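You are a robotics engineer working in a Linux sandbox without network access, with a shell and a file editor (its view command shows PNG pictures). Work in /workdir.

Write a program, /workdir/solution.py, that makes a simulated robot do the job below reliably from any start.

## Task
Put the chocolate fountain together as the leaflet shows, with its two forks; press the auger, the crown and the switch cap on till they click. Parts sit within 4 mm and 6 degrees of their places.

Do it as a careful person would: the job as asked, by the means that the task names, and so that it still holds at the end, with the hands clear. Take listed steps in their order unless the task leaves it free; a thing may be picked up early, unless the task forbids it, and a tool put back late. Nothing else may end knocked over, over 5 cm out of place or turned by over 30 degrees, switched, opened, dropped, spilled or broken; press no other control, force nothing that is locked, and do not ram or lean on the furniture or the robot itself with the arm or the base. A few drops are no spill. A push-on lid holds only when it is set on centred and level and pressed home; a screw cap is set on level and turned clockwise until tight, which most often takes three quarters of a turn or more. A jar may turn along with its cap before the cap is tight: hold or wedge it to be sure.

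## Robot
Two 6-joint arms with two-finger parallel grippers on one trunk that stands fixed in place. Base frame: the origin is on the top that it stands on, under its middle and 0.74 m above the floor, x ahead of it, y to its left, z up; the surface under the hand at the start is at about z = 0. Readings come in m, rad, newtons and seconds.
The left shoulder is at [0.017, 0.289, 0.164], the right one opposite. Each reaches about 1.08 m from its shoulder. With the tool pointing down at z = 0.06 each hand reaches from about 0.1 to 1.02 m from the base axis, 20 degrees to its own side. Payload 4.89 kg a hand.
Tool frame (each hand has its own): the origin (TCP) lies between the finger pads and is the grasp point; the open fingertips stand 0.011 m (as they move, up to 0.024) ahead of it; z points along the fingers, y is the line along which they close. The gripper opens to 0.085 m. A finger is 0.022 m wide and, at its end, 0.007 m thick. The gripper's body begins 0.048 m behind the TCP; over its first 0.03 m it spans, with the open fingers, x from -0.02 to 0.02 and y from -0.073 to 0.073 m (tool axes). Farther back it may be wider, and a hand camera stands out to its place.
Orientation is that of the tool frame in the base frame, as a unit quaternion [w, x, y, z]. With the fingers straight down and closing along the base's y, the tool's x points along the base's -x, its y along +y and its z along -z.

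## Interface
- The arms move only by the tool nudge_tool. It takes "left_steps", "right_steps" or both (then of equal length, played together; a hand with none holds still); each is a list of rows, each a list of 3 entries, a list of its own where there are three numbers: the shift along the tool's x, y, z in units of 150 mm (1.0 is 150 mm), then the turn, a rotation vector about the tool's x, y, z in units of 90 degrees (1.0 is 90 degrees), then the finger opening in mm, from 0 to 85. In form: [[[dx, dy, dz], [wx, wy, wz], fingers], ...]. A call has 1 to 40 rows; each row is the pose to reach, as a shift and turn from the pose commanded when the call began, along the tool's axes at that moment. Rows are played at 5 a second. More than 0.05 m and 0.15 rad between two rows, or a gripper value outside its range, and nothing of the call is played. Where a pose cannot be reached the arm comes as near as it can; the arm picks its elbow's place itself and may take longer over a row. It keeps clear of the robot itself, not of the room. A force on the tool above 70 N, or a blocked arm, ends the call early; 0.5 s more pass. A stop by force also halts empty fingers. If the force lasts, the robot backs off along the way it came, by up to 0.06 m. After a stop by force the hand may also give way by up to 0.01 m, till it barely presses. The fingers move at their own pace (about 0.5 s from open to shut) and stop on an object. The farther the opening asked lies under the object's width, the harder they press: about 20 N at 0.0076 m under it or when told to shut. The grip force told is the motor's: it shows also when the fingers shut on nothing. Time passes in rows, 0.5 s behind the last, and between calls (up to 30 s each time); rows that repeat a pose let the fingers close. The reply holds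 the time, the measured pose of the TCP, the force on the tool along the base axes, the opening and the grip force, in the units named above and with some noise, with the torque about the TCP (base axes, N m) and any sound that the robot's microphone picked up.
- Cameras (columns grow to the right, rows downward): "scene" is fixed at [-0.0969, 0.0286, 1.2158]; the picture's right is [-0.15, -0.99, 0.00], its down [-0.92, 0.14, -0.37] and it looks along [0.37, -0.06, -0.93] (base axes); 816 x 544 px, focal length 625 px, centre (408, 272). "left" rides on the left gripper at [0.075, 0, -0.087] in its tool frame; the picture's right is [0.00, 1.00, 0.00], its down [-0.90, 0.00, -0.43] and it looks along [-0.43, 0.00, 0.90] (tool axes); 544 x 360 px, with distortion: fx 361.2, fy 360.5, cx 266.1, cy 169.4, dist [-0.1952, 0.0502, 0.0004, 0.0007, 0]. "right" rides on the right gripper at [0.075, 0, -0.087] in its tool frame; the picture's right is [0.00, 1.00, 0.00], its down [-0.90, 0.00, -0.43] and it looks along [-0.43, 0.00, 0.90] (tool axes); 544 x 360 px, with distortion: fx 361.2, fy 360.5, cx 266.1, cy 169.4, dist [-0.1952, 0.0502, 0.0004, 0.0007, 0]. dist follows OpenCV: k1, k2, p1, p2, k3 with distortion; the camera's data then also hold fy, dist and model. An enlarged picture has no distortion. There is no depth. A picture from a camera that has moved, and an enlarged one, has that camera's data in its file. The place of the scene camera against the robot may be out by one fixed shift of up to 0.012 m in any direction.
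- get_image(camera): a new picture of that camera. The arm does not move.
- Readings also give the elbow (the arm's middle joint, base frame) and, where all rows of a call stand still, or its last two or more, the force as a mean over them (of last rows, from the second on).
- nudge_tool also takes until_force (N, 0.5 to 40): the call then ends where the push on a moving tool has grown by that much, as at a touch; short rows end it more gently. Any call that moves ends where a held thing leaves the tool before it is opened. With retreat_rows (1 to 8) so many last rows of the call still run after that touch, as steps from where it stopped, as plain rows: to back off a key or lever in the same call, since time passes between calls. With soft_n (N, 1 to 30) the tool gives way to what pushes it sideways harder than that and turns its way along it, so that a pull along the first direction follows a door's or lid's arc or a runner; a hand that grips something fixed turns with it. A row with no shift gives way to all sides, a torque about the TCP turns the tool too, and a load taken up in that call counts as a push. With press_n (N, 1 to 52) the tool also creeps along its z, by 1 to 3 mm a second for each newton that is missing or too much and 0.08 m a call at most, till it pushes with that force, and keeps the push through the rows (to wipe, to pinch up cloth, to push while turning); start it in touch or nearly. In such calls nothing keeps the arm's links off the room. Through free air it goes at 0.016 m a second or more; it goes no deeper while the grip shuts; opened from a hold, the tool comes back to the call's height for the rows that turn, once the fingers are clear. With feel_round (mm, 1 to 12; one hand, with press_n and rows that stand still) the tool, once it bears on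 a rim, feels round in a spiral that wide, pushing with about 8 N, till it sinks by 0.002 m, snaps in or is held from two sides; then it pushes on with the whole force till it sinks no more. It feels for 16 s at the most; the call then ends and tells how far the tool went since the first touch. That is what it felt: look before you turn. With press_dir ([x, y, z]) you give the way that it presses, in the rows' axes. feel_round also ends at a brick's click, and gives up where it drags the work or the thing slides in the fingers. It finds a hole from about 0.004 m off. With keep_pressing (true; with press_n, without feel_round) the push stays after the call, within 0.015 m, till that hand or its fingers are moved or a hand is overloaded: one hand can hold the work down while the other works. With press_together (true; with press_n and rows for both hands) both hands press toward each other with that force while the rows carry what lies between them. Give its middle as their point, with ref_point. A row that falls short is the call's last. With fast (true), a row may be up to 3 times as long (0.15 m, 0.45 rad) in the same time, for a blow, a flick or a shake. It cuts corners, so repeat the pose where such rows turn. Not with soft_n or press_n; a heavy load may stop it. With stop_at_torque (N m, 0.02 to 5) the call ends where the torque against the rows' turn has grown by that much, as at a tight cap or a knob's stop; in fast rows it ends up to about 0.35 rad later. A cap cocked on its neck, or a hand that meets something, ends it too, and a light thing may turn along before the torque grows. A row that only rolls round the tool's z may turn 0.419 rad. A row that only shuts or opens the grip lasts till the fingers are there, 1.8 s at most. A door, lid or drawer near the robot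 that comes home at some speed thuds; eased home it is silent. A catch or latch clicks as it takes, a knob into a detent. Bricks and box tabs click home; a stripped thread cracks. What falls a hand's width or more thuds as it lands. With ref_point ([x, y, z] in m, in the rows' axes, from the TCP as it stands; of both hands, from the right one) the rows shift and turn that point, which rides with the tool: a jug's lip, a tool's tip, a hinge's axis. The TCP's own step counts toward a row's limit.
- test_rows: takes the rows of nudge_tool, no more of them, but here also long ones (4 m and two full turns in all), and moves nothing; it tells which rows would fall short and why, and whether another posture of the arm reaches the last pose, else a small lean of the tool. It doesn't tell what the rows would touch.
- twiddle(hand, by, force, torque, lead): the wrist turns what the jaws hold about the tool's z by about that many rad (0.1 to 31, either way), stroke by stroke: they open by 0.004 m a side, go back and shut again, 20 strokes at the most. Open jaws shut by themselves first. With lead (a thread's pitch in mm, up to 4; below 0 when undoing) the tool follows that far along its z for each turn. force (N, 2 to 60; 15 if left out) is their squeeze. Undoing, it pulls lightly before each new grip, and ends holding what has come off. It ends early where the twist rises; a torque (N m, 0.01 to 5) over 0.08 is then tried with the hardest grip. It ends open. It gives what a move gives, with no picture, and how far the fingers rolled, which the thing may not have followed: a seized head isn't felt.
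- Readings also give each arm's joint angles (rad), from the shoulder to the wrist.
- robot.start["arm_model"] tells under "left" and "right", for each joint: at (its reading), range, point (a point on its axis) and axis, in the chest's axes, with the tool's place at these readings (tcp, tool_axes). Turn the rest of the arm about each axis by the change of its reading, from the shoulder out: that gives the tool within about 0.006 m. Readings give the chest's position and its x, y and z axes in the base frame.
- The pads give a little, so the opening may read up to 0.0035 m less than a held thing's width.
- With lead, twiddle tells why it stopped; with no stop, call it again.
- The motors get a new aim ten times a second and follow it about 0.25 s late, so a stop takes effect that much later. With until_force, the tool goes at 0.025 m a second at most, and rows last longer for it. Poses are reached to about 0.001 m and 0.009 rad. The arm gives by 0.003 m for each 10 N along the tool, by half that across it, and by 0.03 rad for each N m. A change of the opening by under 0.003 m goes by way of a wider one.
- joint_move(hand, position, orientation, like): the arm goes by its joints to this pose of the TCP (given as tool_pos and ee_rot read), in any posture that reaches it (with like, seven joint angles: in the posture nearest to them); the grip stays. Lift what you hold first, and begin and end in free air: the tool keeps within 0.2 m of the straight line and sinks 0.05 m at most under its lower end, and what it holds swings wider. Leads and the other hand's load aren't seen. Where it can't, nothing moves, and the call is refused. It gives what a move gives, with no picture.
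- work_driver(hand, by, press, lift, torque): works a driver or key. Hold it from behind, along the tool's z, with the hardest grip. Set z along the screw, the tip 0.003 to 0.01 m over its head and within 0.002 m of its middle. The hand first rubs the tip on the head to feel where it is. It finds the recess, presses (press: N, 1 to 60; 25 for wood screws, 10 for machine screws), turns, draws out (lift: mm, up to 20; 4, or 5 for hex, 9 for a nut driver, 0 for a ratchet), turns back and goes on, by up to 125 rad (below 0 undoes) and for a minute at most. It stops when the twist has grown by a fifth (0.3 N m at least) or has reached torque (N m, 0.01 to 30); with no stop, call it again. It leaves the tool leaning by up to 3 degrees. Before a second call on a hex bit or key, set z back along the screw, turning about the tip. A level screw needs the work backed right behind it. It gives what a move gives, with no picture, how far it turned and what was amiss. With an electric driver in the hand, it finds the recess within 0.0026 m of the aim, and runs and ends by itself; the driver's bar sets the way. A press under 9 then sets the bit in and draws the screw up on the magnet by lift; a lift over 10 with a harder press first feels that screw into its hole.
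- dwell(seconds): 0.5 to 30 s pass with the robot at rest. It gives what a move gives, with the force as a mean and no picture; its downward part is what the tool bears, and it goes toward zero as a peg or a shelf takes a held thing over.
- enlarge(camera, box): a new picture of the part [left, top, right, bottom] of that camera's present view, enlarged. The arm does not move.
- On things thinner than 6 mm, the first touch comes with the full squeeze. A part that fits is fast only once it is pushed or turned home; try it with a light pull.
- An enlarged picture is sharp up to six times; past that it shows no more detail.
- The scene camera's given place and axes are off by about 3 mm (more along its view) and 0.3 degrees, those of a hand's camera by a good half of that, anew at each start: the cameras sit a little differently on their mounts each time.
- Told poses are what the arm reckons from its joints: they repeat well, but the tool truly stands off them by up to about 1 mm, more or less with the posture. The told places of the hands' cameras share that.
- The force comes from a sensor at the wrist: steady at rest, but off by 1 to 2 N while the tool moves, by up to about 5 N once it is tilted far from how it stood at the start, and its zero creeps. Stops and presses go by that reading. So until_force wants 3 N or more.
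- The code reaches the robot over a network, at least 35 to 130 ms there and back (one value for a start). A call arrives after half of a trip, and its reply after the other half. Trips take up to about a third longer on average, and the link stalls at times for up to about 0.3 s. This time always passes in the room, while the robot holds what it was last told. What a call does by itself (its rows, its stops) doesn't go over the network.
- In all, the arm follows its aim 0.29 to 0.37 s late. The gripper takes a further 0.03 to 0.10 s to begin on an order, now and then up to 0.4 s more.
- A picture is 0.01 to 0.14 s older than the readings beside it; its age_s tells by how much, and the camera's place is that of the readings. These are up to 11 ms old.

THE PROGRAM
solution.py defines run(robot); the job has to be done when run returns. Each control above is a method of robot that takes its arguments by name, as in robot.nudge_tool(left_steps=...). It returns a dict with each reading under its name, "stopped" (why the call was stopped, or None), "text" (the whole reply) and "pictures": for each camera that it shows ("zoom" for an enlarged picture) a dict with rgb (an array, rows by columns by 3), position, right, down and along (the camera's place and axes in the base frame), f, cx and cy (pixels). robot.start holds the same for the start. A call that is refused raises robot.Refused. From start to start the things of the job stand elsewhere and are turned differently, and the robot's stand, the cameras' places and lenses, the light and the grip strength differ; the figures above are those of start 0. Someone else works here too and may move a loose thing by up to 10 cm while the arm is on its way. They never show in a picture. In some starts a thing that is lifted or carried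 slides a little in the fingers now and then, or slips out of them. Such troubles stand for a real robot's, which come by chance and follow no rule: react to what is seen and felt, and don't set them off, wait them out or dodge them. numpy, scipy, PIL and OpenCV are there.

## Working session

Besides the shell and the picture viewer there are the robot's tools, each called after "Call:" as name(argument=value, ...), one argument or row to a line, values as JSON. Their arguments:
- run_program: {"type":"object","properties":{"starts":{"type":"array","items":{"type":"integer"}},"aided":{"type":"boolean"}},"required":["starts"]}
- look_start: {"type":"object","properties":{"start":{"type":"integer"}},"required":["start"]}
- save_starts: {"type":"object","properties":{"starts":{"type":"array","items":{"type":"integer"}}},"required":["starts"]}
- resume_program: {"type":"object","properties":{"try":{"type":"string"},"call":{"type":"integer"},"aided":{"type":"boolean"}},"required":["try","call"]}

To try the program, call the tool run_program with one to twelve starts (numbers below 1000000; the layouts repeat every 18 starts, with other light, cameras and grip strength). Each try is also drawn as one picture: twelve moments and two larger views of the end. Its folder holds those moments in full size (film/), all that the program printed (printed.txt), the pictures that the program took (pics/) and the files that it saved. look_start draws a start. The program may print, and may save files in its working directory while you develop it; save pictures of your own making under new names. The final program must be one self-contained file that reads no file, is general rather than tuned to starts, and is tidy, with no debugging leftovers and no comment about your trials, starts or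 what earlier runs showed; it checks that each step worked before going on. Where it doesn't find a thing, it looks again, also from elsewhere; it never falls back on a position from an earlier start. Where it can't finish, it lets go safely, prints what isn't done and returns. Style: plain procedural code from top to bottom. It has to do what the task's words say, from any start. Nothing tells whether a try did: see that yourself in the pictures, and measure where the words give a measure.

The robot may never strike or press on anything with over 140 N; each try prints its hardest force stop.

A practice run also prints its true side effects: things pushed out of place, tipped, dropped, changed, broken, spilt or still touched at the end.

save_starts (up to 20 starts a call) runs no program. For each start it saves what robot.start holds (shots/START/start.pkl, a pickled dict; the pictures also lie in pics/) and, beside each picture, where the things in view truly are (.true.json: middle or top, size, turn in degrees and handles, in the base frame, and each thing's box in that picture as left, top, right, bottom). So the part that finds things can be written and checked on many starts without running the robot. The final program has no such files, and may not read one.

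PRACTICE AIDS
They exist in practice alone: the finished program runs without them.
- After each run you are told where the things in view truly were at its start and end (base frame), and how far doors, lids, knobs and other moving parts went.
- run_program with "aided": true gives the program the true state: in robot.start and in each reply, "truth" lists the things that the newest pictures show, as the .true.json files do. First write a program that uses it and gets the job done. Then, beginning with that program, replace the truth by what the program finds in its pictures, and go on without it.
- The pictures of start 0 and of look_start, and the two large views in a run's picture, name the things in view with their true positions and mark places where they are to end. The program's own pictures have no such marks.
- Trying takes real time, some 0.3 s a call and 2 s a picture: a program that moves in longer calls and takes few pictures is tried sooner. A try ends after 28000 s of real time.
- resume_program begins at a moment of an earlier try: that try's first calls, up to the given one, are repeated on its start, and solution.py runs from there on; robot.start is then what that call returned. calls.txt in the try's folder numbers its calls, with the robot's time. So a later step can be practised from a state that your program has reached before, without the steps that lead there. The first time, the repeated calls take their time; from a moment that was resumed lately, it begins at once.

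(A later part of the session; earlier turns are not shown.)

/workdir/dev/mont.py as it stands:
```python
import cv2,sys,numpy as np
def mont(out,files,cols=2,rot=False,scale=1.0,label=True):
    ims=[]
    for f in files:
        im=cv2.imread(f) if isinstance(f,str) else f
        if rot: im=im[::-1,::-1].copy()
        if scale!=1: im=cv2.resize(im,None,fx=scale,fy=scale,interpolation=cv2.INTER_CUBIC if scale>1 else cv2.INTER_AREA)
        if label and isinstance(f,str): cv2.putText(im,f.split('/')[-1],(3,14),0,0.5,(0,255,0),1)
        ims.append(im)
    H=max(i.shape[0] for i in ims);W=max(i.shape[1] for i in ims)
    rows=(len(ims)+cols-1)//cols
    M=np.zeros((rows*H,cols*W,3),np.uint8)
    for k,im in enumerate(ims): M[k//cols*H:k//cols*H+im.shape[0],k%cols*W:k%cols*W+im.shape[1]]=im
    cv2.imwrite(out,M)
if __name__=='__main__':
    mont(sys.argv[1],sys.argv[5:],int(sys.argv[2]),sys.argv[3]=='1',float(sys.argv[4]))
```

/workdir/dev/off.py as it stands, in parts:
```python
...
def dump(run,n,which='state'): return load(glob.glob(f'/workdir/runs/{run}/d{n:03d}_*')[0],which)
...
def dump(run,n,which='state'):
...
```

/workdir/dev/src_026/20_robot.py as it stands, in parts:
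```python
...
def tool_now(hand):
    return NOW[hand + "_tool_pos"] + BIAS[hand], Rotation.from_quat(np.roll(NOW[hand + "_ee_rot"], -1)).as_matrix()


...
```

Call:
run_program(
  starts=[140,141,142,143,144,145,146,147,148,149,150,151],
)

```text
start 140: the program ran to its end; ended at 674 s after 369 calls; force stops 0; side effects: none; picture: runs/026_start140/film.png
truly, at the start (base frame, m): fountain basin middle [0.181, 0.243, 0.032], turned -69.0 degrees; fountain tower middle [0.395, 0.33, 0.08], turned -103.0 degrees; large tier middle [0.125, -0.188, 0.028], turned -4.0 degrees; middle tier middle [0.401, 0.16, 0.031], turned -90.0 degrees; small tier middle [0.393, -0.17, 0.031], turned -90.0 degrees; dipping fork middle [0.329, -0.28, 0.075], turned -90.0 degrees; dipping fork middle [0.379, -0.34, 0.075], turned -90.0 degrees; auger middle [0.418, -0.255, 0.078], turned -90.0 degrees; fountain crown middle [0.13, -0.054, 0.02], turned -118.0 degrees; switch cap middle [0.442, 0.255, 0.024], turned 84.0 degrees; fountain leaflet middle [0.589, -0.032, 0.133], turned -94.0 degrees; fountain base middle [0.283, -0.01, 0.056], turned -90.0 degrees; walnut board middle [0.303, -0.01, 0.033], turned -90.0 degrees
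truly, at the end (base frame, m): fountain basin middle [0.282, -0.01, 0.09], turned -70.0 degrees; fountain tower middle [0.283, -0.01, 0.142], turned -100.0 degrees; large tier middle [0.283, -0.01, 0.123], turned -4.0 degrees; middle tier middle [0.283, -0.01, 0.153], turned -90.0 degrees; small tier middle [0.283, -0.01, 0.181], turned -90.0 degrees; dipping fork middle [0.258, -0.118, 0.089], turned -90.0 degrees; dipping fork middle [0.306, -0.117, 0.089], turned -90.0 degrees; fountain crown middle [0.283, -0.01, 0.211], turned -124.0 degrees; switch cap middle [0.283, 0.096, 0.04], turned 84.0 degrees
The fountain is put together.

start 141: the program ran to its end; ended at 845 s after 459 calls; force stops 0; side effects: none; picture: runs/026_start141/film.png
truly, at the start (base frame, m): fountain basin middle [0.243, 0.323, 0.032], turned -157.0 degrees; fountain tower middle [0.494, 0.336, 0.08], turned -52.0 degrees; large tier middle [0.271, -0.251, 0.031], turned 26.0 degrees; middle tier middle [0.451, 0.21, 0.031], turned -90.0 degrees; small tier middle [0.483, -0.125, 0.031], turned 171.0 degrees; dipping fork middle [0.379, -0.23, 0.075], turned -90.0 degrees; dipping fork middle [0.429, -0.29, 0.075], turned -90.0 degrees; auger middle [0.468, -0.205, 0.078], turned -90.0 degrees; fountain crown middle [0.474, 0.103, 0.027], turned 96.0 degrees; switch cap middle [0.135, 0.053, 0.013], turned -134.0 degrees; fountain leaflet middle [0.645, 0.027, 0.133], turned -89.0 degrees; fountain base middle [0.333, 0.04, 0.056], turned -90.0 degrees; walnut board middle [0.353, 0.04, 0.033], turned -90.0 degrees
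truly, at the end (base frame, m): fountain basin middle [0.333, 0.04, 0.09], turned -158.0 degrees; fountain tower middle [0.332, 0.04, 0.142], turned -99.0 degrees; large tier middle [0.333, 0.039, 0.123], turned 32.0 degrees; middle tier middle [0.333, 0.04, 0.153], turned -89.0 degrees; small tier middle [0.332, 0.039, 0.181], turned 173.0 degrees; dipping fork middle [0.31, -0.068, 0.089], turned -93.0 degrees; dipping fork middle [0.358, -0.067, 0.089], turned -90.0 degrees; auger middle [0.333, 0.04, 0.148], turned -90.0 degrees; fountain crown middle [0.332, 0.04, 0.211], turned 96.0 degrees; switch cap middle [0.333, 0.146, 0.04], turned -156.0 degrees
The fountain is put together.

start 142: the program ran to its end; ended at 715 s after 373 calls; force stops 0; side effects: none; picture: runs/026_start142/film.png
truly, at the start (base frame, m): fountain basin middle [0.309, 0.384, 0.032], turned -98.0 degrees; fountain tower middle [0.477, 0.408, 0.08], turned -115.0 degrees; large tier middle [0.167, -0.198, 0.026], turned 144.0 degrees; middle tier middle [0.451, 0.21, 0.031], turned -90.0 degrees; small tier middle [0.467, -0.369, 0.016], turned 108.0 degrees; dipping fork middle [0.379, -0.23, 0.075], turned -90.0 degrees; dipping fork middle [0.429, -0.29, 0.075], turned -90.0 degrees; auger middle [0.468, -0.205, 0.078], turned -90.0 degrees; fountain crown middle [0.491, -0.275, 0.027], turned 77.0 degrees; switch cap middle [0.354, -0.179, 0.024], turned 10.0 degrees; fountain leaflet middle [0.645, 0.057, 0.133], turned -90.0 degrees; fountain base middle [0.333, 0.04, 0.056], turned -90.0 degrees; walnut board middle [0.353, 0.04, 0.033], turned -90.0 degrees
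truly, at the end (base frame, m): fountain basin middle [0.332, 0.04, 0.09], turned -98.0 degrees; fountain tower middle [0.332, 0.04, 0.142], turned -175.0 degrees; large tier middle [0.333, 0.04, 0.123], turned 145.0 degrees; middle tier middle [0.333, 0.041, 0.153], turned -89.0 degrees; small tier middle [0.333, 0.041, 0.181], turned 108.0 degrees; dipping fork middle [0.308, -0.068, 0.089], turned -90.0 degrees; dipping fork middle [0.358, -0.067, 0.089], turned -91.0 degrees; auger middle [0.333, 0.04, 0.148], turned -89.0 degrees; fountain crown middle [0.332, 0.04, 0.211], turned 83.0 degrees
The fountain is put together.

start 143: the program ran to its end; ended at 652 s after 336 calls; force stops 0; side effects: none; picture: runs/026_start143/film.png
truly, at the start (base frame, m): fountain basin middle [0.243, 0.276, 0.032], turned 18.0 degrees; fountain tower middle [0.537, 0.264, 0.065], turned 75.0 degrees; middle tier middle [0.451, 0.153, 0.031], turned 110.0 degrees; small tier middle [0.443, -0.22, 0.031], turned -90.0 degrees; dipping fork middle [0.379, -0.33, 0.075], turned -90.0 degrees; dipping fork middle [0.43, -0.39, 0.075], turned -90.0 degrees; auger middle [0.468, -0.305, 0.078], turned -90.0 degrees; fountain crown middle [0.369, -0.403, 0.027], turned -78.0 degrees; switch cap middle [0.176, -0.029, 0.009], turned 105.0 degrees; fountain leaflet middle [0.638, -0.135, 0.133], turned -93.0 degrees; fountain base middle [0.333, -0.06, 0.056], turned -90.0 degrees; walnut board middle [0.353, -0.06, 0.033], turned -90.0 degrees
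truly, at the end (base frame, m): fountain basin middle [0.332, -0.06, 0.09], turned 18.0 degrees; fountain tower middle [0.332, -0.06, 0.142], turned 75.0 degrees; large tier middle [0.332, -0.06, 0.123], turned -118.0 degrees; middle tier middle [0.332, -0.059, 0.153], turned 110.0 degrees; small tier middle [0.333, -0.059, 0.181], turned -84.0 degrees; dipping fork middle [0.309, -0.167, 0.089], turned -90.0 degrees; dipping fork middle [0.356, -0.167, 0.089], turned -90.0 degrees; auger middle [0.333, -0.06, 0.148], turned -61.0 degrees; fountain crown middle [0.332, -0.06, 0.211], turned -79.0 degrees; switch cap middle [0.333, 0.046, 0.04], turned -115.0 degrees
The fountain is put together.

start 144: the program ran to its end; ended at 712 s after 390 calls; force stops 0; side effects: none; picture: runs/026_start144/film.png
truly, at the start (base frame, m): fountain basin middle [0.246, 0.383, 0.032], turned 72.0 degrees; fountain tower middle [0.451, 0.316, 0.08], turned -111.0 degrees; large tier middle [0.138, -0.181, 0.03], turned -101.0 degrees; middle tier middle [0.419, 0.172, 0.031], turned -87.0 degrees; small tier middle [0.304, -0.35, 0.026], turned 58.0 degrees; dipping fork middle [0.329, -0.23, 0.075], turned -90.0 degrees; dipping fork middle [0.379, -0.29, 0.075], turned -90.0 degrees; auger middle [0.418, -0.205, 0.078], turned -90.0 degrees; fountain crown middle [0.15, 0.016, 0.027], turned -169.0 degrees; switch cap middle [0.307, -0.176, 0.024], turned -10.0 degrees; fountain leaflet middle [0.597, 0.048, 0.133], turned -89.0 degrees; fountain base middle [0.283, 0.04, 0.056], turned -90.0 degrees; walnut board middle [0.303, 0.04, 0.033], turned -90.0 degrees
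truly, at the end (base frame, m): fountain basin middle [0.282, 0.04, 0.09], turned 131.0 degrees; large tier middle [0.282, 0.04, 0.123], turned -95.0 degrees; middle tier middle [0.284, 0.04, 0.153], turned -88.0 degrees; small tier middle [0.283, 0.04, 0.181], turned 60.0 degrees; dipping fork middle [0.26, -0.068, 0.089], turned -90.0 degrees; dipping fork middle [0.309, -0.068, 0.089], turned -90.0 degrees; fountain crown middle [0.283, 0.04, 0.211], turned -79.0 degrees; switch cap middle [0.283, 0.146, 0.04], turned -10.0 degrees
The fountain is put together.

start 145: the program ran to its end; ended at 666 s after 369 calls; force stops 0; side effects: none; picture: runs/026_start145/film.png
truly, at the start (base frame, m): fountain basin middle [0.239, 0.285, 0.032], turned 175.0 degrees; fountain tower middle [0.458, 0.287, 0.08], turned -80.0 degrees; large tier middle [0.263, -0.255, 0.031], turned 33.0 degrees; middle tier middle [0.47, 0.174, 0.031], turned 90.0 degrees; small tier middle [0.557, -0.249, 0.016], turned 43.0 degrees; dipping fork middle [0.379, -0.23, 0.075], turned -90.0 degrees; dipping fork middle [0.429, -0.29, 0.075], turned -90.0 degrees; auger middle [0.468, -0.205, 0.078], turned -90.0 degrees; fountain crown middle [0.491, 0.015, 0.027], turned -14.0 degrees; switch cap middle [0.369, -0.129, 0.024], turned -141.0 degrees; fountain leaflet middle [0.641, 0.035, 0.133], turned -88.0 degrees; fountain base middle [0.333, 0.04, 0.056], turned -90.0 degrees; walnut board middle [0.353, 0.04, 0.033], turned -90.0 degrees
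truly, at the end (base frame, m): fountain basin middle [0.333, 0.04, 0.09], turned 175.0 degrees; fountain tower middle [0.333, 0.04, 0.142], turned -80.0 degrees; large tier middle [0.334, 0.04, 0.123], turned -47.0 degrees; middle tier middle [0.333, 0.04, 0.153], turned 90.0 degrees; small tier middle [0.334, 0.04, 0.181], turned 96.0 degrees; dipping fork middle [0.309, -0.069, 0.089], turned -90.0 degrees; dipping fork middle [0.359, -0.067, 0.089], turned -89.0 degrees; auger middle [0.333, 0.04, 0.148], turned -90.0 degrees; fountain crown middle [0.333, 0.04, 0.211], turned -14.0 degrees; switch cap middle [0.333, 0.146, 0.04], turned -141.0 degrees
The fountain is put together.

start 146: the program ran to its end; ended at 634 s after 340 calls; force stops 0; side effects: none; picture: runs/026_start146/film.png
truly, at the start (base frame, m): fountain basin middle [0.262, 0.273, 0.032], turned 175.0 degrees; fountain tower middle [0.477, 0.382, 0.08], turned -124.0 degrees; large tier middle [0.231, -0.243, 0.031], turned 171.0 degrees; middle tier middle [0.473, 0.226, 0.031], turned 172.0 degrees; small tier middle [0.443, -0.12, 0.031], turned -90.0 degrees; dipping fork middle [0.379, -0.23, 0.075], turned -90.0 degrees; dipping fork middle [0.429, -0.29, 0.075], turned -90.0 degrees; auger middle [0.468, -0.205, 0.078], turned -90.0 degrees; fountain crown middle [0.179, -0.088, 0.02], turned -108.0 degrees; switch cap middle [0.51, -0.117, 0.024], turned 107.0 degrees; fountain leaflet middle [0.646, 0.028, 0.133], turned -90.0 degrees; fountain base middle [0.333, 0.04, 0.056], turned -90.0 degrees; walnut board middle [0.353, 0.04, 0.033], turned -90.0 degrees
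truly, at the end (base frame, m): fountain basin middle [0.333, 0.04, 0.09], turned 175.0 degrees; fountain tower middle [0.332, 0.04, 0.142], turned -174.0 degrees; large tier middle [0.332, 0.041, 0.123], turned 91.0 degrees; middle tier middle [0.332, 0.04, 0.153], turned 171.0 degrees; small tier middle [0.332, 0.04, 0.181], turned -90.0 degrees; dipping fork middle [0.31, -0.068, 0.089], turned -91.0 degrees; dipping fork middle [0.358, -0.068, 0.089], turned -90.0 degrees; auger middle [0.333, 0.04, 0.148], turned -90.0 degrees; fountain crown middle [0.332, 0.04, 0.211], turned -111.0 degrees; switch cap middle [0.333, 0.146, 0.04], turned 136.0 degrees
The fountain is put together.

start 147: the program ran to its end; ended at 680 s after 372 calls; force stops 0; side effects: none; picture: runs/026_start147/film.png
truly, at the start (base frame, m): fountain basin middle [0.342, 0.388, 0.032], turned -93.0 degrees; fountain tower middle [0.479, 0.378, 0.08], turned 17.0 degrees; large tier middle [0.259, -0.252, 0.031], turned 98.0 degrees; middle tier middle [0.451, 0.21, 0.031], turned -90.0 degrees; small tier middle [0.514, -0.332, 0.025], turned 174.0 degrees; dipping fork middle [0.379, -0.23, 0.075], turned -90.0 degrees; dipping fork middle [0.429, -0.29, 0.075], turned -90.0 degrees; auger middle [0.468, -0.205, 0.078], turned -90.0 degrees; fountain crown middle [0.483, -0.059, 0.027], turned 165.0 degrees; switch cap middle [0.236, 0.235, 0.024], turned 144.0 degrees; fountain leaflet middle [0.639, 0.12, 0.133], turned -93.0 degrees; fountain base middle [0.333, 0.04, 0.056], turned -90.0 degrees; walnut board middle [0.353, 0.04, 0.033], turned -90.0 degrees
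truly, at the end (base frame, m): fountain basin middle [0.333, 0.04, 0.09], turned -93.0 degrees; fountain tower middle [0.334, 0.04, 0.142], turned -29.0 degrees; large tier middle [0.334, 0.039, 0.123], turned 18.0 degrees; middle tier middle [0.334, 0.039, 0.153], turned -89.0 degrees; small tier middle [0.334, 0.04, 0.181], turned -126.0 degrees; dipping fork middle [0.308, -0.068, 0.089], turned -90.0 degrees; dipping fork middle [0.358, -0.068, 0.089], turned -90.0 degrees; auger middle [0.333, 0.04, 0.148], turned -90.0 degrees; fountain crown middle [0.334, 0.04, 0.211], turned 165.0 degrees; switch cap middle [0.333, 0.146, 0.04], turned 144.0 degrees
The fountain is put together.

start 148: the program ran to its end; ended at 692 s after 373 calls; force stops 0; side effects: none; picture: runs/026_start148/film.png
truly, at the start (base frame, m): fountain basin middle [0.246, 0.367, 0.032], turned 164.0 degrees; fountain tower middle [0.443, 0.581, 0.02], turned 175.0 degrees; large tier middle [0.273, -0.207, 0.031], turned 46.0 degrees; middle tier middle [0.451, 0.26, 0.031], turned -90.0 degrees; small tier middle [0.556, -0.187, 0.016], turned 100.0 degrees; dipping fork middle [0.379, -0.18, 0.075], turned -90.0 degrees; dipping fork middle [0.429, -0.24, 0.075], turned -90.0 degrees; auger middle [0.468, -0.155, 0.078], turned -90.0 degrees; fountain crown middle [0.482, 0.086, 0.027], turned 63.0 degrees; switch cap middle [0.203, 0.067, 0.024], turned 83.0 degrees; fountain leaflet middle [0.637, 0.088, 0.133], turned -89.0 degrees; fountain base middle [0.333, 0.09, 0.056], turned -90.0 degrees
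truly, at the end (base frame, m): fountain basin middle [0.332, 0.09, 0.09], turned 164.0 degrees; fountain tower middle [0.333, 0.09, 0.142], turned 32.0 degrees; large tier middle [0.333, 0.09, 0.123], turned 47.0 degrees; middle tier middle [0.333, 0.09, 0.153], turned -90.0 degrees; small tier middle [0.333, 0.09, 0.181], turned 100.0 degrees; dipping fork middle [0.308, -0.018, 0.089], turned -93.0 degrees; dipping fork middle [0.356, -0.017, 0.089], turned -90.0 degrees; fountain crown middle [0.333, 0.09, 0.211], turned 72.0 degrees; switch cap middle [0.333, 0.196, 0.04], turned 84.0 degrees; fountain base middle [0.333, 0.09, 0.056], turned -90.0 degrees
The fountain is put together.

start 149: the program ran to its end; ended at 862 s after 451 calls; force stops 0; side effects: none; picture: runs/026_start149/film.png
truly, at the start (base frame, m): fountain basin middle [0.25, 0.357, 0.032], turned -120.0 degrees; fountain tower middle [-0.002, 0.176, 0.02], turned -91.0 degrees; large tier middle [0.123, 0.051, 0.027], turned -102.0 degrees; middle tier middle [0.502, 0.327, 0.024], turned -87.0 degrees; small tier middle [0.268, -0.298, 0.031], turned -90.0 degrees; dipping fork middle [0.329, -0.23, 0.075], turned -90.0 degrees; dipping fork middle [0.379, -0.29, 0.075], turned -90.0 degrees; auger middle [0.418, -0.205, 0.078], turned -90.0 degrees; fountain crown middle [0.443, -0.009, 0.027], turned 142.0 degrees; switch cap middle [0.414, 0.144, 0.024], turned 113.0 degrees; fountain leaflet middle [0.597, 0.023, 0.133], turned -91.0 degrees; fountain base middle [0.283, 0.04, 0.056], turned -90.0 degrees; walnut board middle [0.303, 0.04, 0.033], turned -90.0 degrees
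truly, at the end (base frame, m): fountain basin middle [0.282, 0.04, 0.09], turned -70.0 degrees; fountain tower middle [0.282, 0.039, 0.142], turned -92.0 degrees; large tier middle [0.283, 0.039, 0.123], turned -102.0 degrees; middle tier middle [0.283, 0.039, 0.153], turned -137.0 degrees; small tier middle [0.282, 0.039, 0.181], turned -89.0 degrees; dipping fork middle [0.258, -0.067, 0.089], turned -90.0 degrees; dipping fork middle [0.308, -0.068, 0.089], turned -90.0 degrees; auger middle [0.283, 0.04, 0.148], turned -90.0 degrees; fountain crown middle [0.282, 0.039, 0.211], turned 142.0 degrees; switch cap middle [0.283, 0.146, 0.04], turned 113.0 degrees
The fountain is put together.

start 150: the program ran to its end; ended at 788 s after 418 calls; force stops 0; side effects: none; picture: runs/026_start150/film.png
truly, at the start (base frame, m): fountain basin middle [0.213, 0.242, 0.032], turned -43.0 degrees; fountain tower middle [0.641, 0.209, 0.02], turned 82.0 degrees; large tier middle [0.22, -0.349, 0.031], turned -29.0 degrees; middle tier middle [0.162, -0.027, 0.025], turned 25.0 degrees; small tier middle [0.488, -0.115, 0.031], turned 178.0 degrees; dipping fork middle [0.379, -0.33, 0.075], turned -90.0 degrees; dipping fork middle [0.429, -0.39, 0.075], turned -90.0 degrees; auger middle [0.468, -0.305, 0.078], turned -90.0 degrees; fountain crown middle [0.55, -0.331, 0.012], turned 100.0 degrees; fountain leaflet middle [0.645, -0.07, 0.133], turned -90.0 degrees; fountain base middle [0.333, -0.06, 0.056], turned -90.0 degrees; walnut board middle [0.353, -0.06, 0.033], turned -90.0 degrees
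truly, at the end (base frame, m): fountain basin middle [0.333, -0.061, 0.09], turned -43.0 degrees; fountain tower middle [0.334, -0.061, 0.142], turned 84.0 degrees; large tier middle [0.334, -0.06, 0.123], turned -31.0 degrees; middle tier middle [0.334, -0.06, 0.153], turned 28.0 degrees; small tier middle [0.334, -0.06, 0.181], turned 175.0 degrees; dipping fork middle [0.31, -0.167, 0.089], turned -90.0 degrees; dipping fork middle [0.359, -0.168, 0.089], turned -73.0 degrees; auger middle [0.333, -0.06, 0.148], turned -50.0 degrees; fountain crown middle [0.334, -0.061, 0.211], turned 101.0 degrees; switch cap middle [0.333, 0.046, 0.04], turned 23.0 degrees
The fountain is put together.

start 151: the program ran to its end; ended at 616 s after 338 calls; force stops 0; side effects: none; picture: runs/026_start151/film.png
truly, at the start (base frame, m): fountain basin middle [0.232, 0.316, 0.032], turned 10.0 degrees; fountain tower middle [0.423, 0.34, 0.08], turned -109.0 degrees; large tier middle [0.262, -0.277, 0.031], turned -15.0 degrees; middle tier middle [0.451, 0.21, 0.031], turned -90.0 degrees; small tier middle [0.477, -0.044, 0.031], turned -149.0 degrees; dipping fork middle [0.379, -0.23, 0.075], turned -90.0 degrees; dipping fork middle [0.429, -0.29, 0.075], turned -90.0 degrees; auger middle [0.468, -0.205, 0.078], turned -90.0 degrees; fountain crown middle [0.21, 0.044, 0.027], turned -94.0 degrees; switch cap middle [0.212, -0.019, 0.024], turned -159.0 degrees; fountain leaflet middle [0.64, 0.04, 0.133], turned -90.0 degrees; fountain base middle [0.333, 0.04, 0.056], turned -90.0 degrees; walnut board middle [0.353, 0.04, 0.033], turned -90.0 degrees
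truly, at the end (base frame, m): fountain basin middle [0.332, 0.04, 0.09], turned 10.0 degrees; fountain tower middle [0.333, 0.04, 0.142], turned -109.0 degrees; large tier middle [0.333, 0.04, 0.123], turned -115.0 degrees; middle tier middle [0.333, 0.04, 0.153], turned -90.0 degrees; small tier middle [0.332, 0.039, 0.181], turned -149.0 degrees; dipping fork middle [0.31, -0.068, 0.089], turned -90.0 degrees; dipping fork middle [0.359, -0.068, 0.089], turned -90.0 degrees; auger middle [0.333, 0.04, 0.148], turned -90.0 degrees; fountain crown middle [0.333, 0.04, 0.211], turned -93.0 degrees; switch cap middle [0.333, 0.146, 0.04], turned -159.0 degrees
The fountain is put together.
```

```bash
cd /workdir && python3 dev/sum.py 026 | grep -v "until_force': 6" | cut -c1-200
```

```text
--- 026_start140
 101  196  take #13 basin False open 64.8/52.8 F0 basin q0.38 d[-0.2  0.2 -0.2] | basin q0.38 d[-0.3  0.3 -0.3] | basin q0.08 d[-0.2  0.5  0. ] 
 107  204  examine #14 right basin False mid [181.6 242.7  32. ] t0.0: r0.04 q0.10 t3, r0.21 q0.23 t150, r0.13 q0.15 t27, r0.15 q0.17 t52, r0.14 q0.16 t70, r0.16 q0.17 t156 
 116  218  look_round #15 basin ['0.77 [242.1 222.1  31.9] t0.0', '0.44 [247.2 217.4  55. ] t164.0', '0.43 [240.2 220.5  55.3] t169.1', '0.43 [250.  216.3  34.5] t180.0'] (4s)
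 187  339   check_grip #32 True grip [-10.9   0.   99.3] ty5.7 tx0.4 tower q0.33 d[-0.1 -0.4  0. ] | tower q0.50 d[0.6 0.6 0.1] 
 191  346  check_grip #34 True grip [ 2.   0.  99.9] ty0.2 tx0.3 tower q0.44 d[-0.4 -0.7  0.4] | tower q0.75 d[ 0.3 -0.2 -0.1] | tower q0.75 d[0.1 0.2 0. ] best tower q0.48 d[-0.8 -1.5  1. ] 
 298  550  examine #60 left crown True mid [130.6 -54.2  20.1] t34.7: r0.56 q0.75 t35, r0.56 q0.75 t35, r0.34 q0.29 t153, r0.34 q0.29 t153, r0.26 q0.27 t161, r0.52 q0.77 t35, r0.52 q0.77 t35, r0.29 q0
 298  550  next_plan #61 crown: crown left -0.6 tilt 60 goal None 
 359  654  check_grip #78 True grip [ -2.5   0.4 119.6] ty1.8 tx0.3 yellow fork q0.70 d[ 0.8 -0.2 -0.3] | yellow fork q0.78 d[0.3 0.  0. ] | yellow fork q0.79 d[ 0.2  0.  -0.1] best yellow fork q0.83 
 369  674 cpu 125 s
--- 026_start141
  78  146  examine #4 right cap True mid [134.1  54.1  13. ] t90.0: r0.41 q0.81 t85, r0.36 q0.56 t91, r0.37 q0.47 t64, r0.37 q0.47 t63, r0.30 q0.32 t22, r0.36 q0.57 t91, r0.48 q0.79 t85, r0.48 q0.79 t
  78  146  next_plan #5 cap: cap left -2.0 tilt -40 goal [392. 389.  28.] t90.0 (21s)
  95  198   bear_down  4N left 3.7 at [0.3 0.4] F [2.4 0.5 1.2] stop [] 
  99  206  set_down  True [392. 389.  28.] t90.0 
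 117  235  examine #9 right cap True mid [392.1 380.5  28. ] t90.0: r0.55 q0.84 t87, r0.49 q0.67 t92, r0.39 q0.52 t47, r0.29 q0.39 t162, r0.30 q0.39 t153, r0.49 q0.67 t92, r0.53 q0.82 t87, r0.53 q0.82
 117  235  next_plan #10 cap: cap right -1.5 tilt 60 goal None (34s)
 235  467    > {} [ 287.9 -243.   223.4] F [-0.2 -0.3  0.7] o36.5 stopped in row 8 (right hand): the held thing left the tool; the commanded pose is now the measured one
 235  469   travel  FAILED right stopped in row 8 (right hand): the held thing left the tool; the commanded pose is now the measured one 
 235  469  carry #41 FAILED 
 237  473  empty_hand  EMPTY right 
 248  485  find_base_again #42 [332.2  40.5  15. ] t0.0 base q0.56 d[0.1 0.2 0. ] (4s)
 259  506  look_round #43 large tier ['0.79 [ 281.8 -247.1   30.1] t0.0', '0.71 [ 281.9 -248.2   32.5] t1.4', '0.46 [ 279.8 -246.1   36.7] t6.6', '0.25 [ 283.2 -247.4   38.6] t149.5'] (3s)
 298  579  take #53 middle tier False open 56.0/43.4 F0 middle tier q0.84 d[0.2 0.1 0.9] | middle tier q0.40 d[-0.5 -0.   0.4] | middle tier q0.05 d[-0.1 -0.1  0. ] 
 304  587  examine #54 left middle tier False mid [450.8 210.6  31. ] t0.0: r0.01 q0.05 t3, r0.06 q0.11 t131, r0.04 q0.09 t136, r0.05 q0.11 t36, r0.04 q0.10 t41, r0.03 q0.08 t134 
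 313  599  look_round #55 middle tier ['0.77 [428.  300.7  30.8] t0.0', '0.77 [428.1 300.3  31.9] t1.3', '0.55 [426.5 300.8  37.1] t4.0', '0.43 [427.3 297.6  42.2] t7.9'] (3s)
 361  683   bear_down  4N left 31.5 at [ 0.4 -0.5] F [2.1 0.7 2.4] stop [] 
 363  686    bear_down  4N left 31.2 at [ 0.2 -0.4] F [1.9 1.  1.4] stop [] 
 366  689    bear_down  4N left 32.0 at [ 0.6 -0.6] F [2.1 0.4 2. ] stop [] 
 369  694   poke_round  from 31.5 to 15.2 by [-1.  0.  0.] free [2.2 0.6 0. ] 
 377  705    bear_down  4N left 3.8 at [-0.   0.5] F [2.  1.1 1.6] stop [] 
 377  705   poke_round  from 15.2 to 3.8 by [-1.5 -0.9  0. ] free [2.2 0.6 0. ] 
 377  705  insert  True off [-1.2 -0.5  3.8]  pokes 6
 380  708  seen_seated #69 small tier True small tier q0.32 d[0.1 0.6 0.1] 
 449  825  check_grip #88 True grip [ -3.    0.3 120. ] ty2.0 tx0.1 yellow fork q0.73 d[ 1.2 -0.4 -0.3] | yellow fork q0.82 d[ 0.2 -0.   0.1] | yellow fork q0.75 d[0.1 0.2 0. ] best yellow fork q0.85 
 459  845 cpu 183 s
--- 026_start142
 275  538  take #55 crown False open 62.4/50.0 F0 crown q0.29 d[-0.4 -0.5 -0.5] | crown q0.30 d[0.1 0.6 0.2] | crown q0.79 d[-0.3 -0.   0. ] 
 283  552  examine #56 right crown False mid [ 491.1 -273.8   26.5] t0.0: r0.01 q0.11 t1, r0.12 q0.23 t72, r0.10 q0.19 t113, r0.07 q0.22 t119, r0.06 q0.20 t79, r0.19 q0.22 t79 
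 292  564  look_round #57 crown ['0.78 [ 449.6 -230.8   25.9] t0.0', '0.39 [ 452.4 -228.1   36.6] t145.0', '0.38 [ 446.4 -232.3   38.2] t153.3', '0.38 [ 453.4 -227.7   35.7] t153.6'] (3s)
 373  715 cpu 109 s
--- 026_start143
 168  331  check_grip #29 True grip [  0.9   0.2 103. ] ty0.1 tx-0.1 tower q0.71 d[ 0.1  0.3 -2.1] | tower q0.81 d[0.3 0.2 0.1] | tower q0.81 d[0.3 0.2 0.2] best tower q0.81 d[0.1 0.4 0.5] 
 336  652 cpu 110 s
--- 026_start144
 200  377  take #34 large tier False open 60.3/48.2 F0 large tier q0.84 d[0.2 0.2 1.1] | large tier q0.84 d[0.2 0.1 1. ] | large tier q0.83 d[-0.6 -0.4  0. ] 
 210  395  examine #35 left large tier False mid [ 138.  -181.6   30.8] t14.3: r0.04 q0.11 t31, r0.11 q0.13 t136, r0.08 q0.13 t127, r0.08 q0.13 t120, r0.06 q0.15 t40, r0.04 q0.12 t134 
 216  403    test_rows left hand would fall short: row 39, 40 (row 39: the arm would meet the other arm; short by 0.005 m and 0.017 rad; no clear posture reaches the last pose from here; it does with 
 217  403    test_rows left hand would fall short: row 39, 40 (row 39: the arm would meet the other arm; short by 0.005 m and 0.017 rad; no clear posture reaches the last pose from here; it does with 
 217  403   travel  FAILED left None 
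 225  414  look_round #36 large tier ['0.76 [  85.5 -129.2   23.2] t7.7', '0.64 [  86.1 -129.    18.5] t0.0', '0.31 [  86.3 -131.3   20.9] t141.0', '0.29 [  84.9 -128.2   17.6] t159.4'] (4s)
 276  504  seat_seen #49 seat [283.1  39.3 136.5] t0.0 off [0.  0.1 0. ] tower q0.30 d[ 0.   0.1 -0.2] | tower q0.32 d[ 1.  -0.1  0.1] 
 390  712 cpu 117 s
--- 026_start145
 248  460  take #48 small tier False open 50.4/38.4 F0 small tier q0.16 d[0.5 0.7 0.4] | small tier q0.20 d[-0.1  0.5  0. ] | small tier q0.76 d[ 0.6 -0.1  0. ] 
 254  468  examine #49 right small tier False mid [ 556.5 -248.6   16. ] t0.0: r0.01 q0.04 t4, r0.07 q0.17 t98, r0.04 q0.08 t117, r0.03 q0.07 t127, r0.03 q0.09 t115, r0.02 q0.18 t94 
 263  481  look_round #50 small tier ['0.67 [ 585.2 -324.3   16.4] t0.0', '0.56 [ 584.1 -324.1   21.6] t2.3', '0.36 [ 585.2 -325.2   25.7] t14.8', '0.28 [ 585.9 -321.6   14.2] t180.0'] 
 369  666 cpu 108 s
--- 026_start146
 265  497  examine #53 right crown True mid [179.6 -88.3  19.7] t32.5: r0.61 q0.80 t33, r0.61 q0.80 t33, r0.32 q0.27 t156, r0.31 q0.27 t155, r0.31 q0.28 t155, r0.60 q0.81 t32, r0.60 q0.81 t32, r0.25 q
 276  520  seat_seen #58 seat [333.1  40.3 199.5] t0.0 off [0. 0. 0.] tower q0.00 d[0. 0. 0.] | tower q0.00 d[0. 0. 0.] 
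 340  634 cpu 114 s
--- 026_start147
 161  298  check_grip #29 True grip [ -0.8  -1.  105.8] ty0.3 tx0.1 tower q0.34 d[-0.4 -0.2 -0.4] | tower q0.80 d[-0.2 -0.3  0.1] | tower q0.80 d[-0.2 -0.3  0.3] best tower q0.80 d[ 0.4 -0.9  0.1] 
 242  460  carry #50 FAILED 
 244  463  empty_hand  EMPTY right 
 255  476  find_base_again #51 [332.   39.1  15. ] t0.0 base q0.57 d[-0.4  0.4  0. ] (5s)
 266  496  look_round #52 small tier ['0.65 [ 515.2 -333.8   24. ] t12.0', '0.54 [ 514.3 -332.8   26.7] t16.5', '0.46 [ 516.9 -333.9   17.5] t0.0', '0.26 [ 513.4 -333.8   17.2] t156.5'] 
 372  680 cpu 119 s
--- 026_start148
 156  277  examine #25 left tower True mid [443.  581.6  20.3] t95.0: r0.45 q0.63 t95, r0.45 q0.63 t95, r0.45 q0.63 t95, r0.19 q0.27 t89, r0.18 q0.25 t95, r0.20 q0.27 t97, r0.46 q0.63 t95, r0.46 q0.63
 156  277  next_plan #26 tower: tower left -0.6 tilt -100 goal [265.  321.1  41. ] t95.0 (9s)
 171  311   bear_down  4N left 8.5 at [0.2 0.3] F [-0.3 -0.3  1.1] stop ['heard: snap'] 
 175  320  set_down  True [265.  321.1  41. ] t95.0 
 187  339  examine #30 left tower True mid [310.  368.9  35.3] t95.0: r0.45 q0.61 t95, r0.45 q0.61 t95, r0.45 q0.61 t95, r0.45 q0.61 t95, r0.17 q0.22 t97, r0.17 q0.22 t97, r0.47 q0.59 t95, r0.47 q0.59
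 199  369  check_grip #34 True grip [37.1 -0.2 65.2] ty-38.1 tx0.1 tower q0.40 d[ 0.2  0.7 -0.6] | tower q0.67 d[ 0.1  0.1 -0. ] | tower q0.31 d[0.1 0.2 0.7] best tower q0.67 d[-0.1  0.2  2.4] 
 205  391  insert  True off [-0.2  0.6 -0.6]  pokes 1
 230  436  seat_seen #44 seat [332.9  90.7 107. ] t0.0 off [0.1 0.1 0. ] tower q0.32 d[0.1 0.1 0.3] | tower q0.32 d[-0.8 -0.9  0.3] 
 373  692 cpu 124 s
--- 026_start149
 105  194   check_grip #13 True grip [-11.8   0.2  27.9] ty30.1 tx-0.0 basin q0.64 d[ 0.1  0.2 -0.1] | basin q0.75 d[ 0.   0.2 -0. ] 
 158  285  examine #25 left tower True mid [ -2.1 175.7  20.3] t95.0: r0.14 q0.18 t85, r0.36 q0.55 t95, r0.36 q0.55 t95, r0.18 q0.25 t98, r0.13 q0.22 t93, r0.15 q0.25 t98, r0.38 q0.56 t95, r0.38 q0.56
 158  285  next_plan #26 tower: tower right -1.4 tilt 90 goal [ 605.4 -321.1   26. ] t95.0 (41s)
 160  320   travel  FAILED right None (4s)
 160  320   travel  FAILED right None (4s)
 160  320  take #27 tower False open 67.1/39.5 F0 tower q0.19 d[ 0.4 -0.5  0.9] | tower q0.18 d[ 0.2 -1.1  1.9] | tower q0.23 d[0.4 0.1 2.6] (7s)
 166  338    test_rows right hand would fall short: row 24, 25 (row 24: the arm would meet the other arm; short by 0.007 m and 0.0 rad; no clear posture reaches the last pose from here; it does with t
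 167  338    test_rows right hand would fall short: row 26, 27 (row 26: the arm would meet the other arm; short by 0.007 m and 0.0 rad; no clear posture reaches the last pose from here; it does with t
 168  338    test_rows right hand would fall short: row 27, 28 (row 27: the arm would meet the other arm; short by 0.007 m and 0.0 rad; no clear posture reaches the last pose from here; it does with t
 168  338   travel  FAILED right None 
 175  355   travel  FAILED right None (3s)
 178  362    test_rows right hand would fall short: row 19, 20, 21 (row 19: the arm would meet the other arm; short by 0.012 m and 0.0 rad; no clear posture reaches the last pose from here)
 179  362    test_rows right hand would fall short: row 22, 23, 24 (row 22: the arm would meet the other arm; short by 0.008 m and 0.017 rad; no clear posture reaches the last pose from here)
 180  362    test_rows right hand would fall short: row 21, 22, 23 (row 21: the arm would meet the other arm; short by 0.009 m and 0.017 rad; no clear posture reaches the last pose from here)
 180  362   travel  FAILED right None 
 181  362    test_rows right hand would fall short: row 18, 19, 20 (row 18: the arm would meet the other arm; short by 0.014 m and 0.017 rad; no clear posture reaches the last pose from here; it does 
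 182  362    test_rows right hand would fall short: row 19, 20, 21 (row 19: the arm would meet the other arm; short by 0.024 m and 0.017 rad; no clear posture reaches the last pose from here; it does 
 183  362    test_rows right hand would fall short: row 18, 19, 20, 21 (row 18: the arm would meet the other arm; short by 0.006 m and 0.0 rad; no clear posture reaches the last pose from here; it doe
 183  362   travel  FAILED right None 
 184  362    test_rows right hand would fall short: row 18, 19, 20, 21 (row 18: the arm would meet the other arm; short by 0.011 m and 0.017 rad; no clear posture reaches the last pose from here; it d
 185  362    test_rows right hand would fall short: row 18, 19, 20, 21 (row 18: the arm would meet the other arm; short by 0.022 m and 0.017 rad; no clear posture reaches the last pose from here; it d
 186  362    test_rows right hand would fall short: row 19, 20, 21, 22 (row 19: the arm would meet the other arm; short by 0.021 m and 0.017 rad; no clear posture reaches the last pose from here; it d
 186  362   travel  FAILED right None 
 187  362    test_rows right hand would fall short: row 19, 20, 21, 22 (row 19: the arm would meet the other arm; short by 0.037 m and 0.035 rad; no clear posture reaches the last pose from here)
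 188  362    test_rows right hand would fall short: row 19, 20, 21, 22, 23 (row 19: the arm would meet the other arm; short by 0.004 m and 0.0 rad; no clear posture reaches the last pose from here)
 189  362    test_rows right hand would fall short: row 19, 20, 21, 22, 23 (row 19: the arm would meet the other arm; short by 0.02 m and 0.017 rad; no clear posture reaches the last pose from here)
 189  362   travel  FAILED right None 
 195  371  examine #28 right tower True mid [ -2.2 175.3  20.3] t95.0: r0.33 q0.63 t95, r0.33 q0.63 t95, r0.23 q0.35 t87, r0.33 q0.63 t95, r0.04 q0.15 t96, r0.20 q0.34 t88, r0.33 q0.60 t95, r0.33 q0.6
 195  371  next_plan #29 tower: tower left -1.6 tilt 120 goal [ 266.8 -226.2   41. ] t95.0 (41s)
 212  431   bear_down  4N left 8.6 at [0.5 0.3] F [0.3 0.  0.5] stop ['heard: snap'] 
 216  440  set_down  True [ 266.8 -226.2   41. ] t95.0 
 246  471  survey #33  
 258  505  examine #34 right tower True mid [ 221.  -180.6   35.3] t95.0: r0.36 q0.67 t95, r0.36 q0.67 t95, r0.36 q0.67 t95, r0.15 q0.21 t94, r0.16 q0.23 t90, r0.17 q0.27 t92, r0.42 q0.70 t95, r0.42 q
 274  549  insert  True off [ 0.7 -0.  -0. ]  pokes 1
 302  602   bear_down  4N left 30.4 at [-0.1 -0.1] F [-3.9 -1.7 -0.3] stop [] 
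 304  604    bear_down  4N left 30.4 at [-0.1 -0. ] F [-3.8 -1.8 -0.9] stop [] 
 307  607    bear_down  4N left 30.5 at [ 0.2 -0.2] F [-4.2 -2.7 -0.8] stop [] 
 316  621   poke_round  from 30.4 to 0.7 by [-1.  0.  0.] free [-4.4 -2.  -0. ] 
 316  621  insert  True off [-1.1  0.2  0.7]  pokes 5
 451  862 cpu 235 s
--- 026_start150
 161  302  examine #25 left tower True mid [642.1 209.   20.3] t95.0: r0.32 q0.29 t87, r0.51 q0.53 t94, r0.51 q0.53 t94, r0.32 q0.29 t86, r0.08 q0.11 t94, r0.32 q0.28 t87, r0.53 q0.59 t95, r0.53 q0.60
 161  302  next_plan #26 tower: tower left 0.1 tilt -100 goal [328.2 217.3  41. ] t95.0 (8s)
 176  338   bear_down  4N left 8.0 at [ 0.2 -0.6] F [-0.2  0.1  0.3] stop ['heard: snap'] 
 180  346  set_down  True [328.2 217.3  41. ] t95.0 
 192  364  examine #30 left tower True mid [393.2 219.8  35.3] t95.0: r0.49 q0.62 t95, r0.49 q0.62 t95, r0.20 q0.19 t101, r0.16 q0.22 t96, r0.17 q0.19 t94, r0.20 q0.21 t94, r0.54 q0.66 t95, r0.54 q0.6
 205  396  seat_seen #35 seat [333.4 -60.5  77. ] t0.0 off [0. 0. 0.] basin q0.00 d[0. 0. 0.] | basin q0.00 d[0. 0. 0.] 
 211  418  insert  True off [-0.3  0.3 -0.8]  pokes 1
 232  461  take #39 large tier False open 60.1/48.2 F0 large tier q0.16 d[-0.2 -0.2 -0.3] | large tier q0.16 d[-0.4 -0.8  0.5] | large tier q0.88 d[-0.7 -0.4  0. ] 
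 240  476  examine #40 right large tier False mid [ 220.8 -349.6   31. ] t0.0: r0.01 q0.05 t2, r0.05 q0.09 t130, r0.05 q0.09 t135, r0.05 q0.09 t33, r0.04 q0.07 t22, r0.03 q0.08 t135 
 249  490  look_round #41 large tier ['0.77 [ 292.  -315.5   30.1] t0.0', '0.77 [ 292.  -315.5   30.9] t0.7', '0.26 [ 290.9 -314.2   40.2] t140.9', '0.26 [ 291.6 -316.8   39.4] t144.0'] (3s)
 418  788 cpu 136 s
--- 026_start151
 338  616 cpu 96 s
```

```bash
cd /workdir && sed -n '/===== green fork/,$p' runs/026_start150/log.txt | cut -c1-260
```

```text
 389  739 put_on  ===== green fork True (6s)
 397  752  examine #79 right yellow fork True mid [ 430.1 -390.5   74.7] t1.3: r0.63 q0.68 t1, r0.63 q0.69 t1, r0.64 q0.68 t1 
 397  752  next_plan #80 yellow fork: yellow fork right 3.3 tilt 0 goal None 
 404  762   check_grip #81 True grip [  1.3   0.3 119.6] ty-0.4 tx-0.0 yellow fork q0.80 d[-0.4  0.3  0. ] | yellow fork q0.72 d[-0.8 -0.3 -0. ] 
 405  765  take #82 yellow fork True open 12.1/12.0 F21 yellow fork q0.62 d[-0.5  0.3  0. ] | yellow fork q0.80 d[-0.4  0.3  0. ] | yellow fork q0.72 d[-0.8 -0.3 -0. ] 
 408  768  check_grip #83 True grip [ -1.9  -0.  119.3] ty1.4 tx-0.0 yellow fork q0.74 d[ 1.  -0.2  0.3] | yellow fork q0.81 d[0.  0.1 0. ] | yellow fork q0.76 d[-0.2  0.2 -0. ] best yellow fork q0.82 d[-1.4 -0.3  0.2] 
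 408  768  seat_seen #84 seat [ 357.6 -168.5   28. ] t0.0 off [ 0.4 -0.3  0. ] sleeve q0.70 d[ 0.4 -0.3  0.1] | sleeve q0.70 d[-0.1 -0.2  0. ] 
 413  781   bear_down  4N left 1.0 at [ 0.8 -0.7] F [0.1 0.2 0.7] stop [] 
 413  781  insert  True off [ 0.9 -0.6  1. ] 
 416  784  seen_seated #85 yellow fork True yellow fork q0.61 d[-0.8 -0.2 -0. ] 
 416  784 put_on  ===== yellow fork True (5s)
 418  788 cpu 136 s
```

```bash
cd /workdir && export OMP_NUM_THREADS=1 OPENBLAS_NUM_THREADS=1 && cat > tmp/c5.py <<'E'
exec(open('/workdir/dev/off.py').read())
ims=[]
for n in (81,83,85):
    d=dump('026_start150',n); A=tool_now('right')[1]; print(n,np.degrees(np.arctan2(A[1,1],A[0,1])),A[:,2])
    v=d['views'][-1]; ims.append(cv2.resize((255*(v['rgb'][...,::-1]/255.)**0.7).astype(np.uint8),(480,360)))
cv2.imwrite('tmp/c5.png',np.hstack(ims))
E
python3 tmp/c5.py; sed -n '/===== middle tier/,/===== small tier/p' runs/026_start141/log.txt | cut -c1-220; sed -n '/===== middle tier/,/===== small tier/p' runs/026_start147/log.txt | cut -c1-220 | head -8
```

```text
81 90.22915508489514 [-0.022  -0.     -0.9998]
83 90.11458968739706 [ 0.008  0.    -1.   ]
85 90.11457502205332 [-0.024  -0.     -0.9997]
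 339  648 put_on  ===== middle tier True (15s)
 345  656  examine #63 left small tier True mid [ 481.9 -124.3   31. ] t0.0: r0.70 q0.78 t0, r0.70 q0.78 t0, r0.70 q0.78 t0, r0.26 q0.19 t148, r0.20 q0.15 t156 
 345  656  next_plan #64 small tier: small tier left 0.9 tilt 30 goal None 
 352  668   check_grip #65 True grip [-18.6   0.4  40.8] ty30.1 tx-0.1 small tier q0.78 d[0.1 0.4 0. ] | small tier q0.81 d[-0.1  0.1  0. ] 
 353  670  take #66 small tier True open 38.3/38.4 F30 small tier q0.81 d[ 0.2 -0.1  0. ] | small tier q0.78 d[0.1 0.4 0. ] | small tier q0.81 d[-0.1  0.1  0. ] 
 356  675  check_grip #67 True grip [-18.2   0.4  39.7] ty30.1 tx-0.2 small tier q0.57 d[ 0.1 -0.2  1.2] | small tier q0.57 d[-0.1  0.1 -0.6] | small tier q0.57 d[-0.1  0.1 -0.6] best small tier q0.58 d[-0.9  0.7 -3.8] 
 356  675  seat_seen #68 seat [332.5  40.3 165. ] t0.0 off [ 0.3 -0.2  0. ] tower q0.51 d[ 0.3 -0.2  0.4] | tower q0.51 d[-0.2 -0.1  0.4] 
 361  683   bear_down  4N left 31.5 at [ 0.4 -0.5] F [2.1 0.7 2.4] stop [] 
 363  686    bear_down  4N left 31.2 at [ 0.2 -0.4] F [1.9 1.  1.4] stop [] 
 366  689    bear_down  4N left 32.0 at [ 0.6 -0.6] F [2.1 0.4 2. ] stop [] 
 369  694    bear_down  4N left 15.2 at [ 0.2 -0.3] F [1.9 0.7 1.1] stop [] 
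 369  694   poke_round  from 31.5 to 15.2 by [-1.  0.  0.] free [2.2 0.6 0. ] 
 371  696    bear_down  4N left 12.6 at [ 0.1 -0.2] F [2.4 0.3 0.3] stop [] 
 374  700    bear_down  4N left 12.6 at [-0.3 -0. ] F [ 3.   0.5 -0.5] stop [] 
 377  705    bear_down  4N left 3.8 at [-0.   0.5] F [2.  1.1 1.6] stop [] 
 377  705   poke_round  from 15.2 to 3.8 by [-1.5 -0.9  0. ] free [2.2 0.6 0. ] 
 377  705  insert  True off [-1.2 -0.5  3.8] 
 380  708  seen_seated #69 small tier True small tier q0.32 d[0.1 0.6 0.1] 
 380  708 put_on  ===== small tier True (6s)
 226  433 put_on  ===== middle tier True (7s)
 234  445  examine #46 right small tier True mid [ 513.4 -332.8   25.7] t14.0: r0.69 q0.80 t14, r0.69 q0.80 t14, r0.69 q0.80 t14, r0.69 q0.80 t14, r0.69 q0.80 t14 
 234  445  next_plan #47 small tier: small tier right 0.8 tilt 20 goal None 
 241  458   check_grip #48 True grip [-8.2 -0.5 43.9] ty20.6 tx0.3 small tier q0.78 d[-0.7 -0.3 -0. ] | small tier q0.78 d[-0.1 -0.2 -0. ] 
 242  460  take #49 small tier True open 26.4/38.4 F0 small tier q0.78 d[0.4 0.3 0. ] | small tier q0.78 d[-0.7 -0.3 -0. ] | small tier q0.78 d[-0.1 -0.2 -0. ] 
 242  460  carry #50 FAILED 
 244  463  empty_hand  EMPTY right 
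 255  476  find_base_again #51 [332.   39.1  15. ] t0.0 base q0.57 d[-0.4  0.4  0. ] (5s)
```

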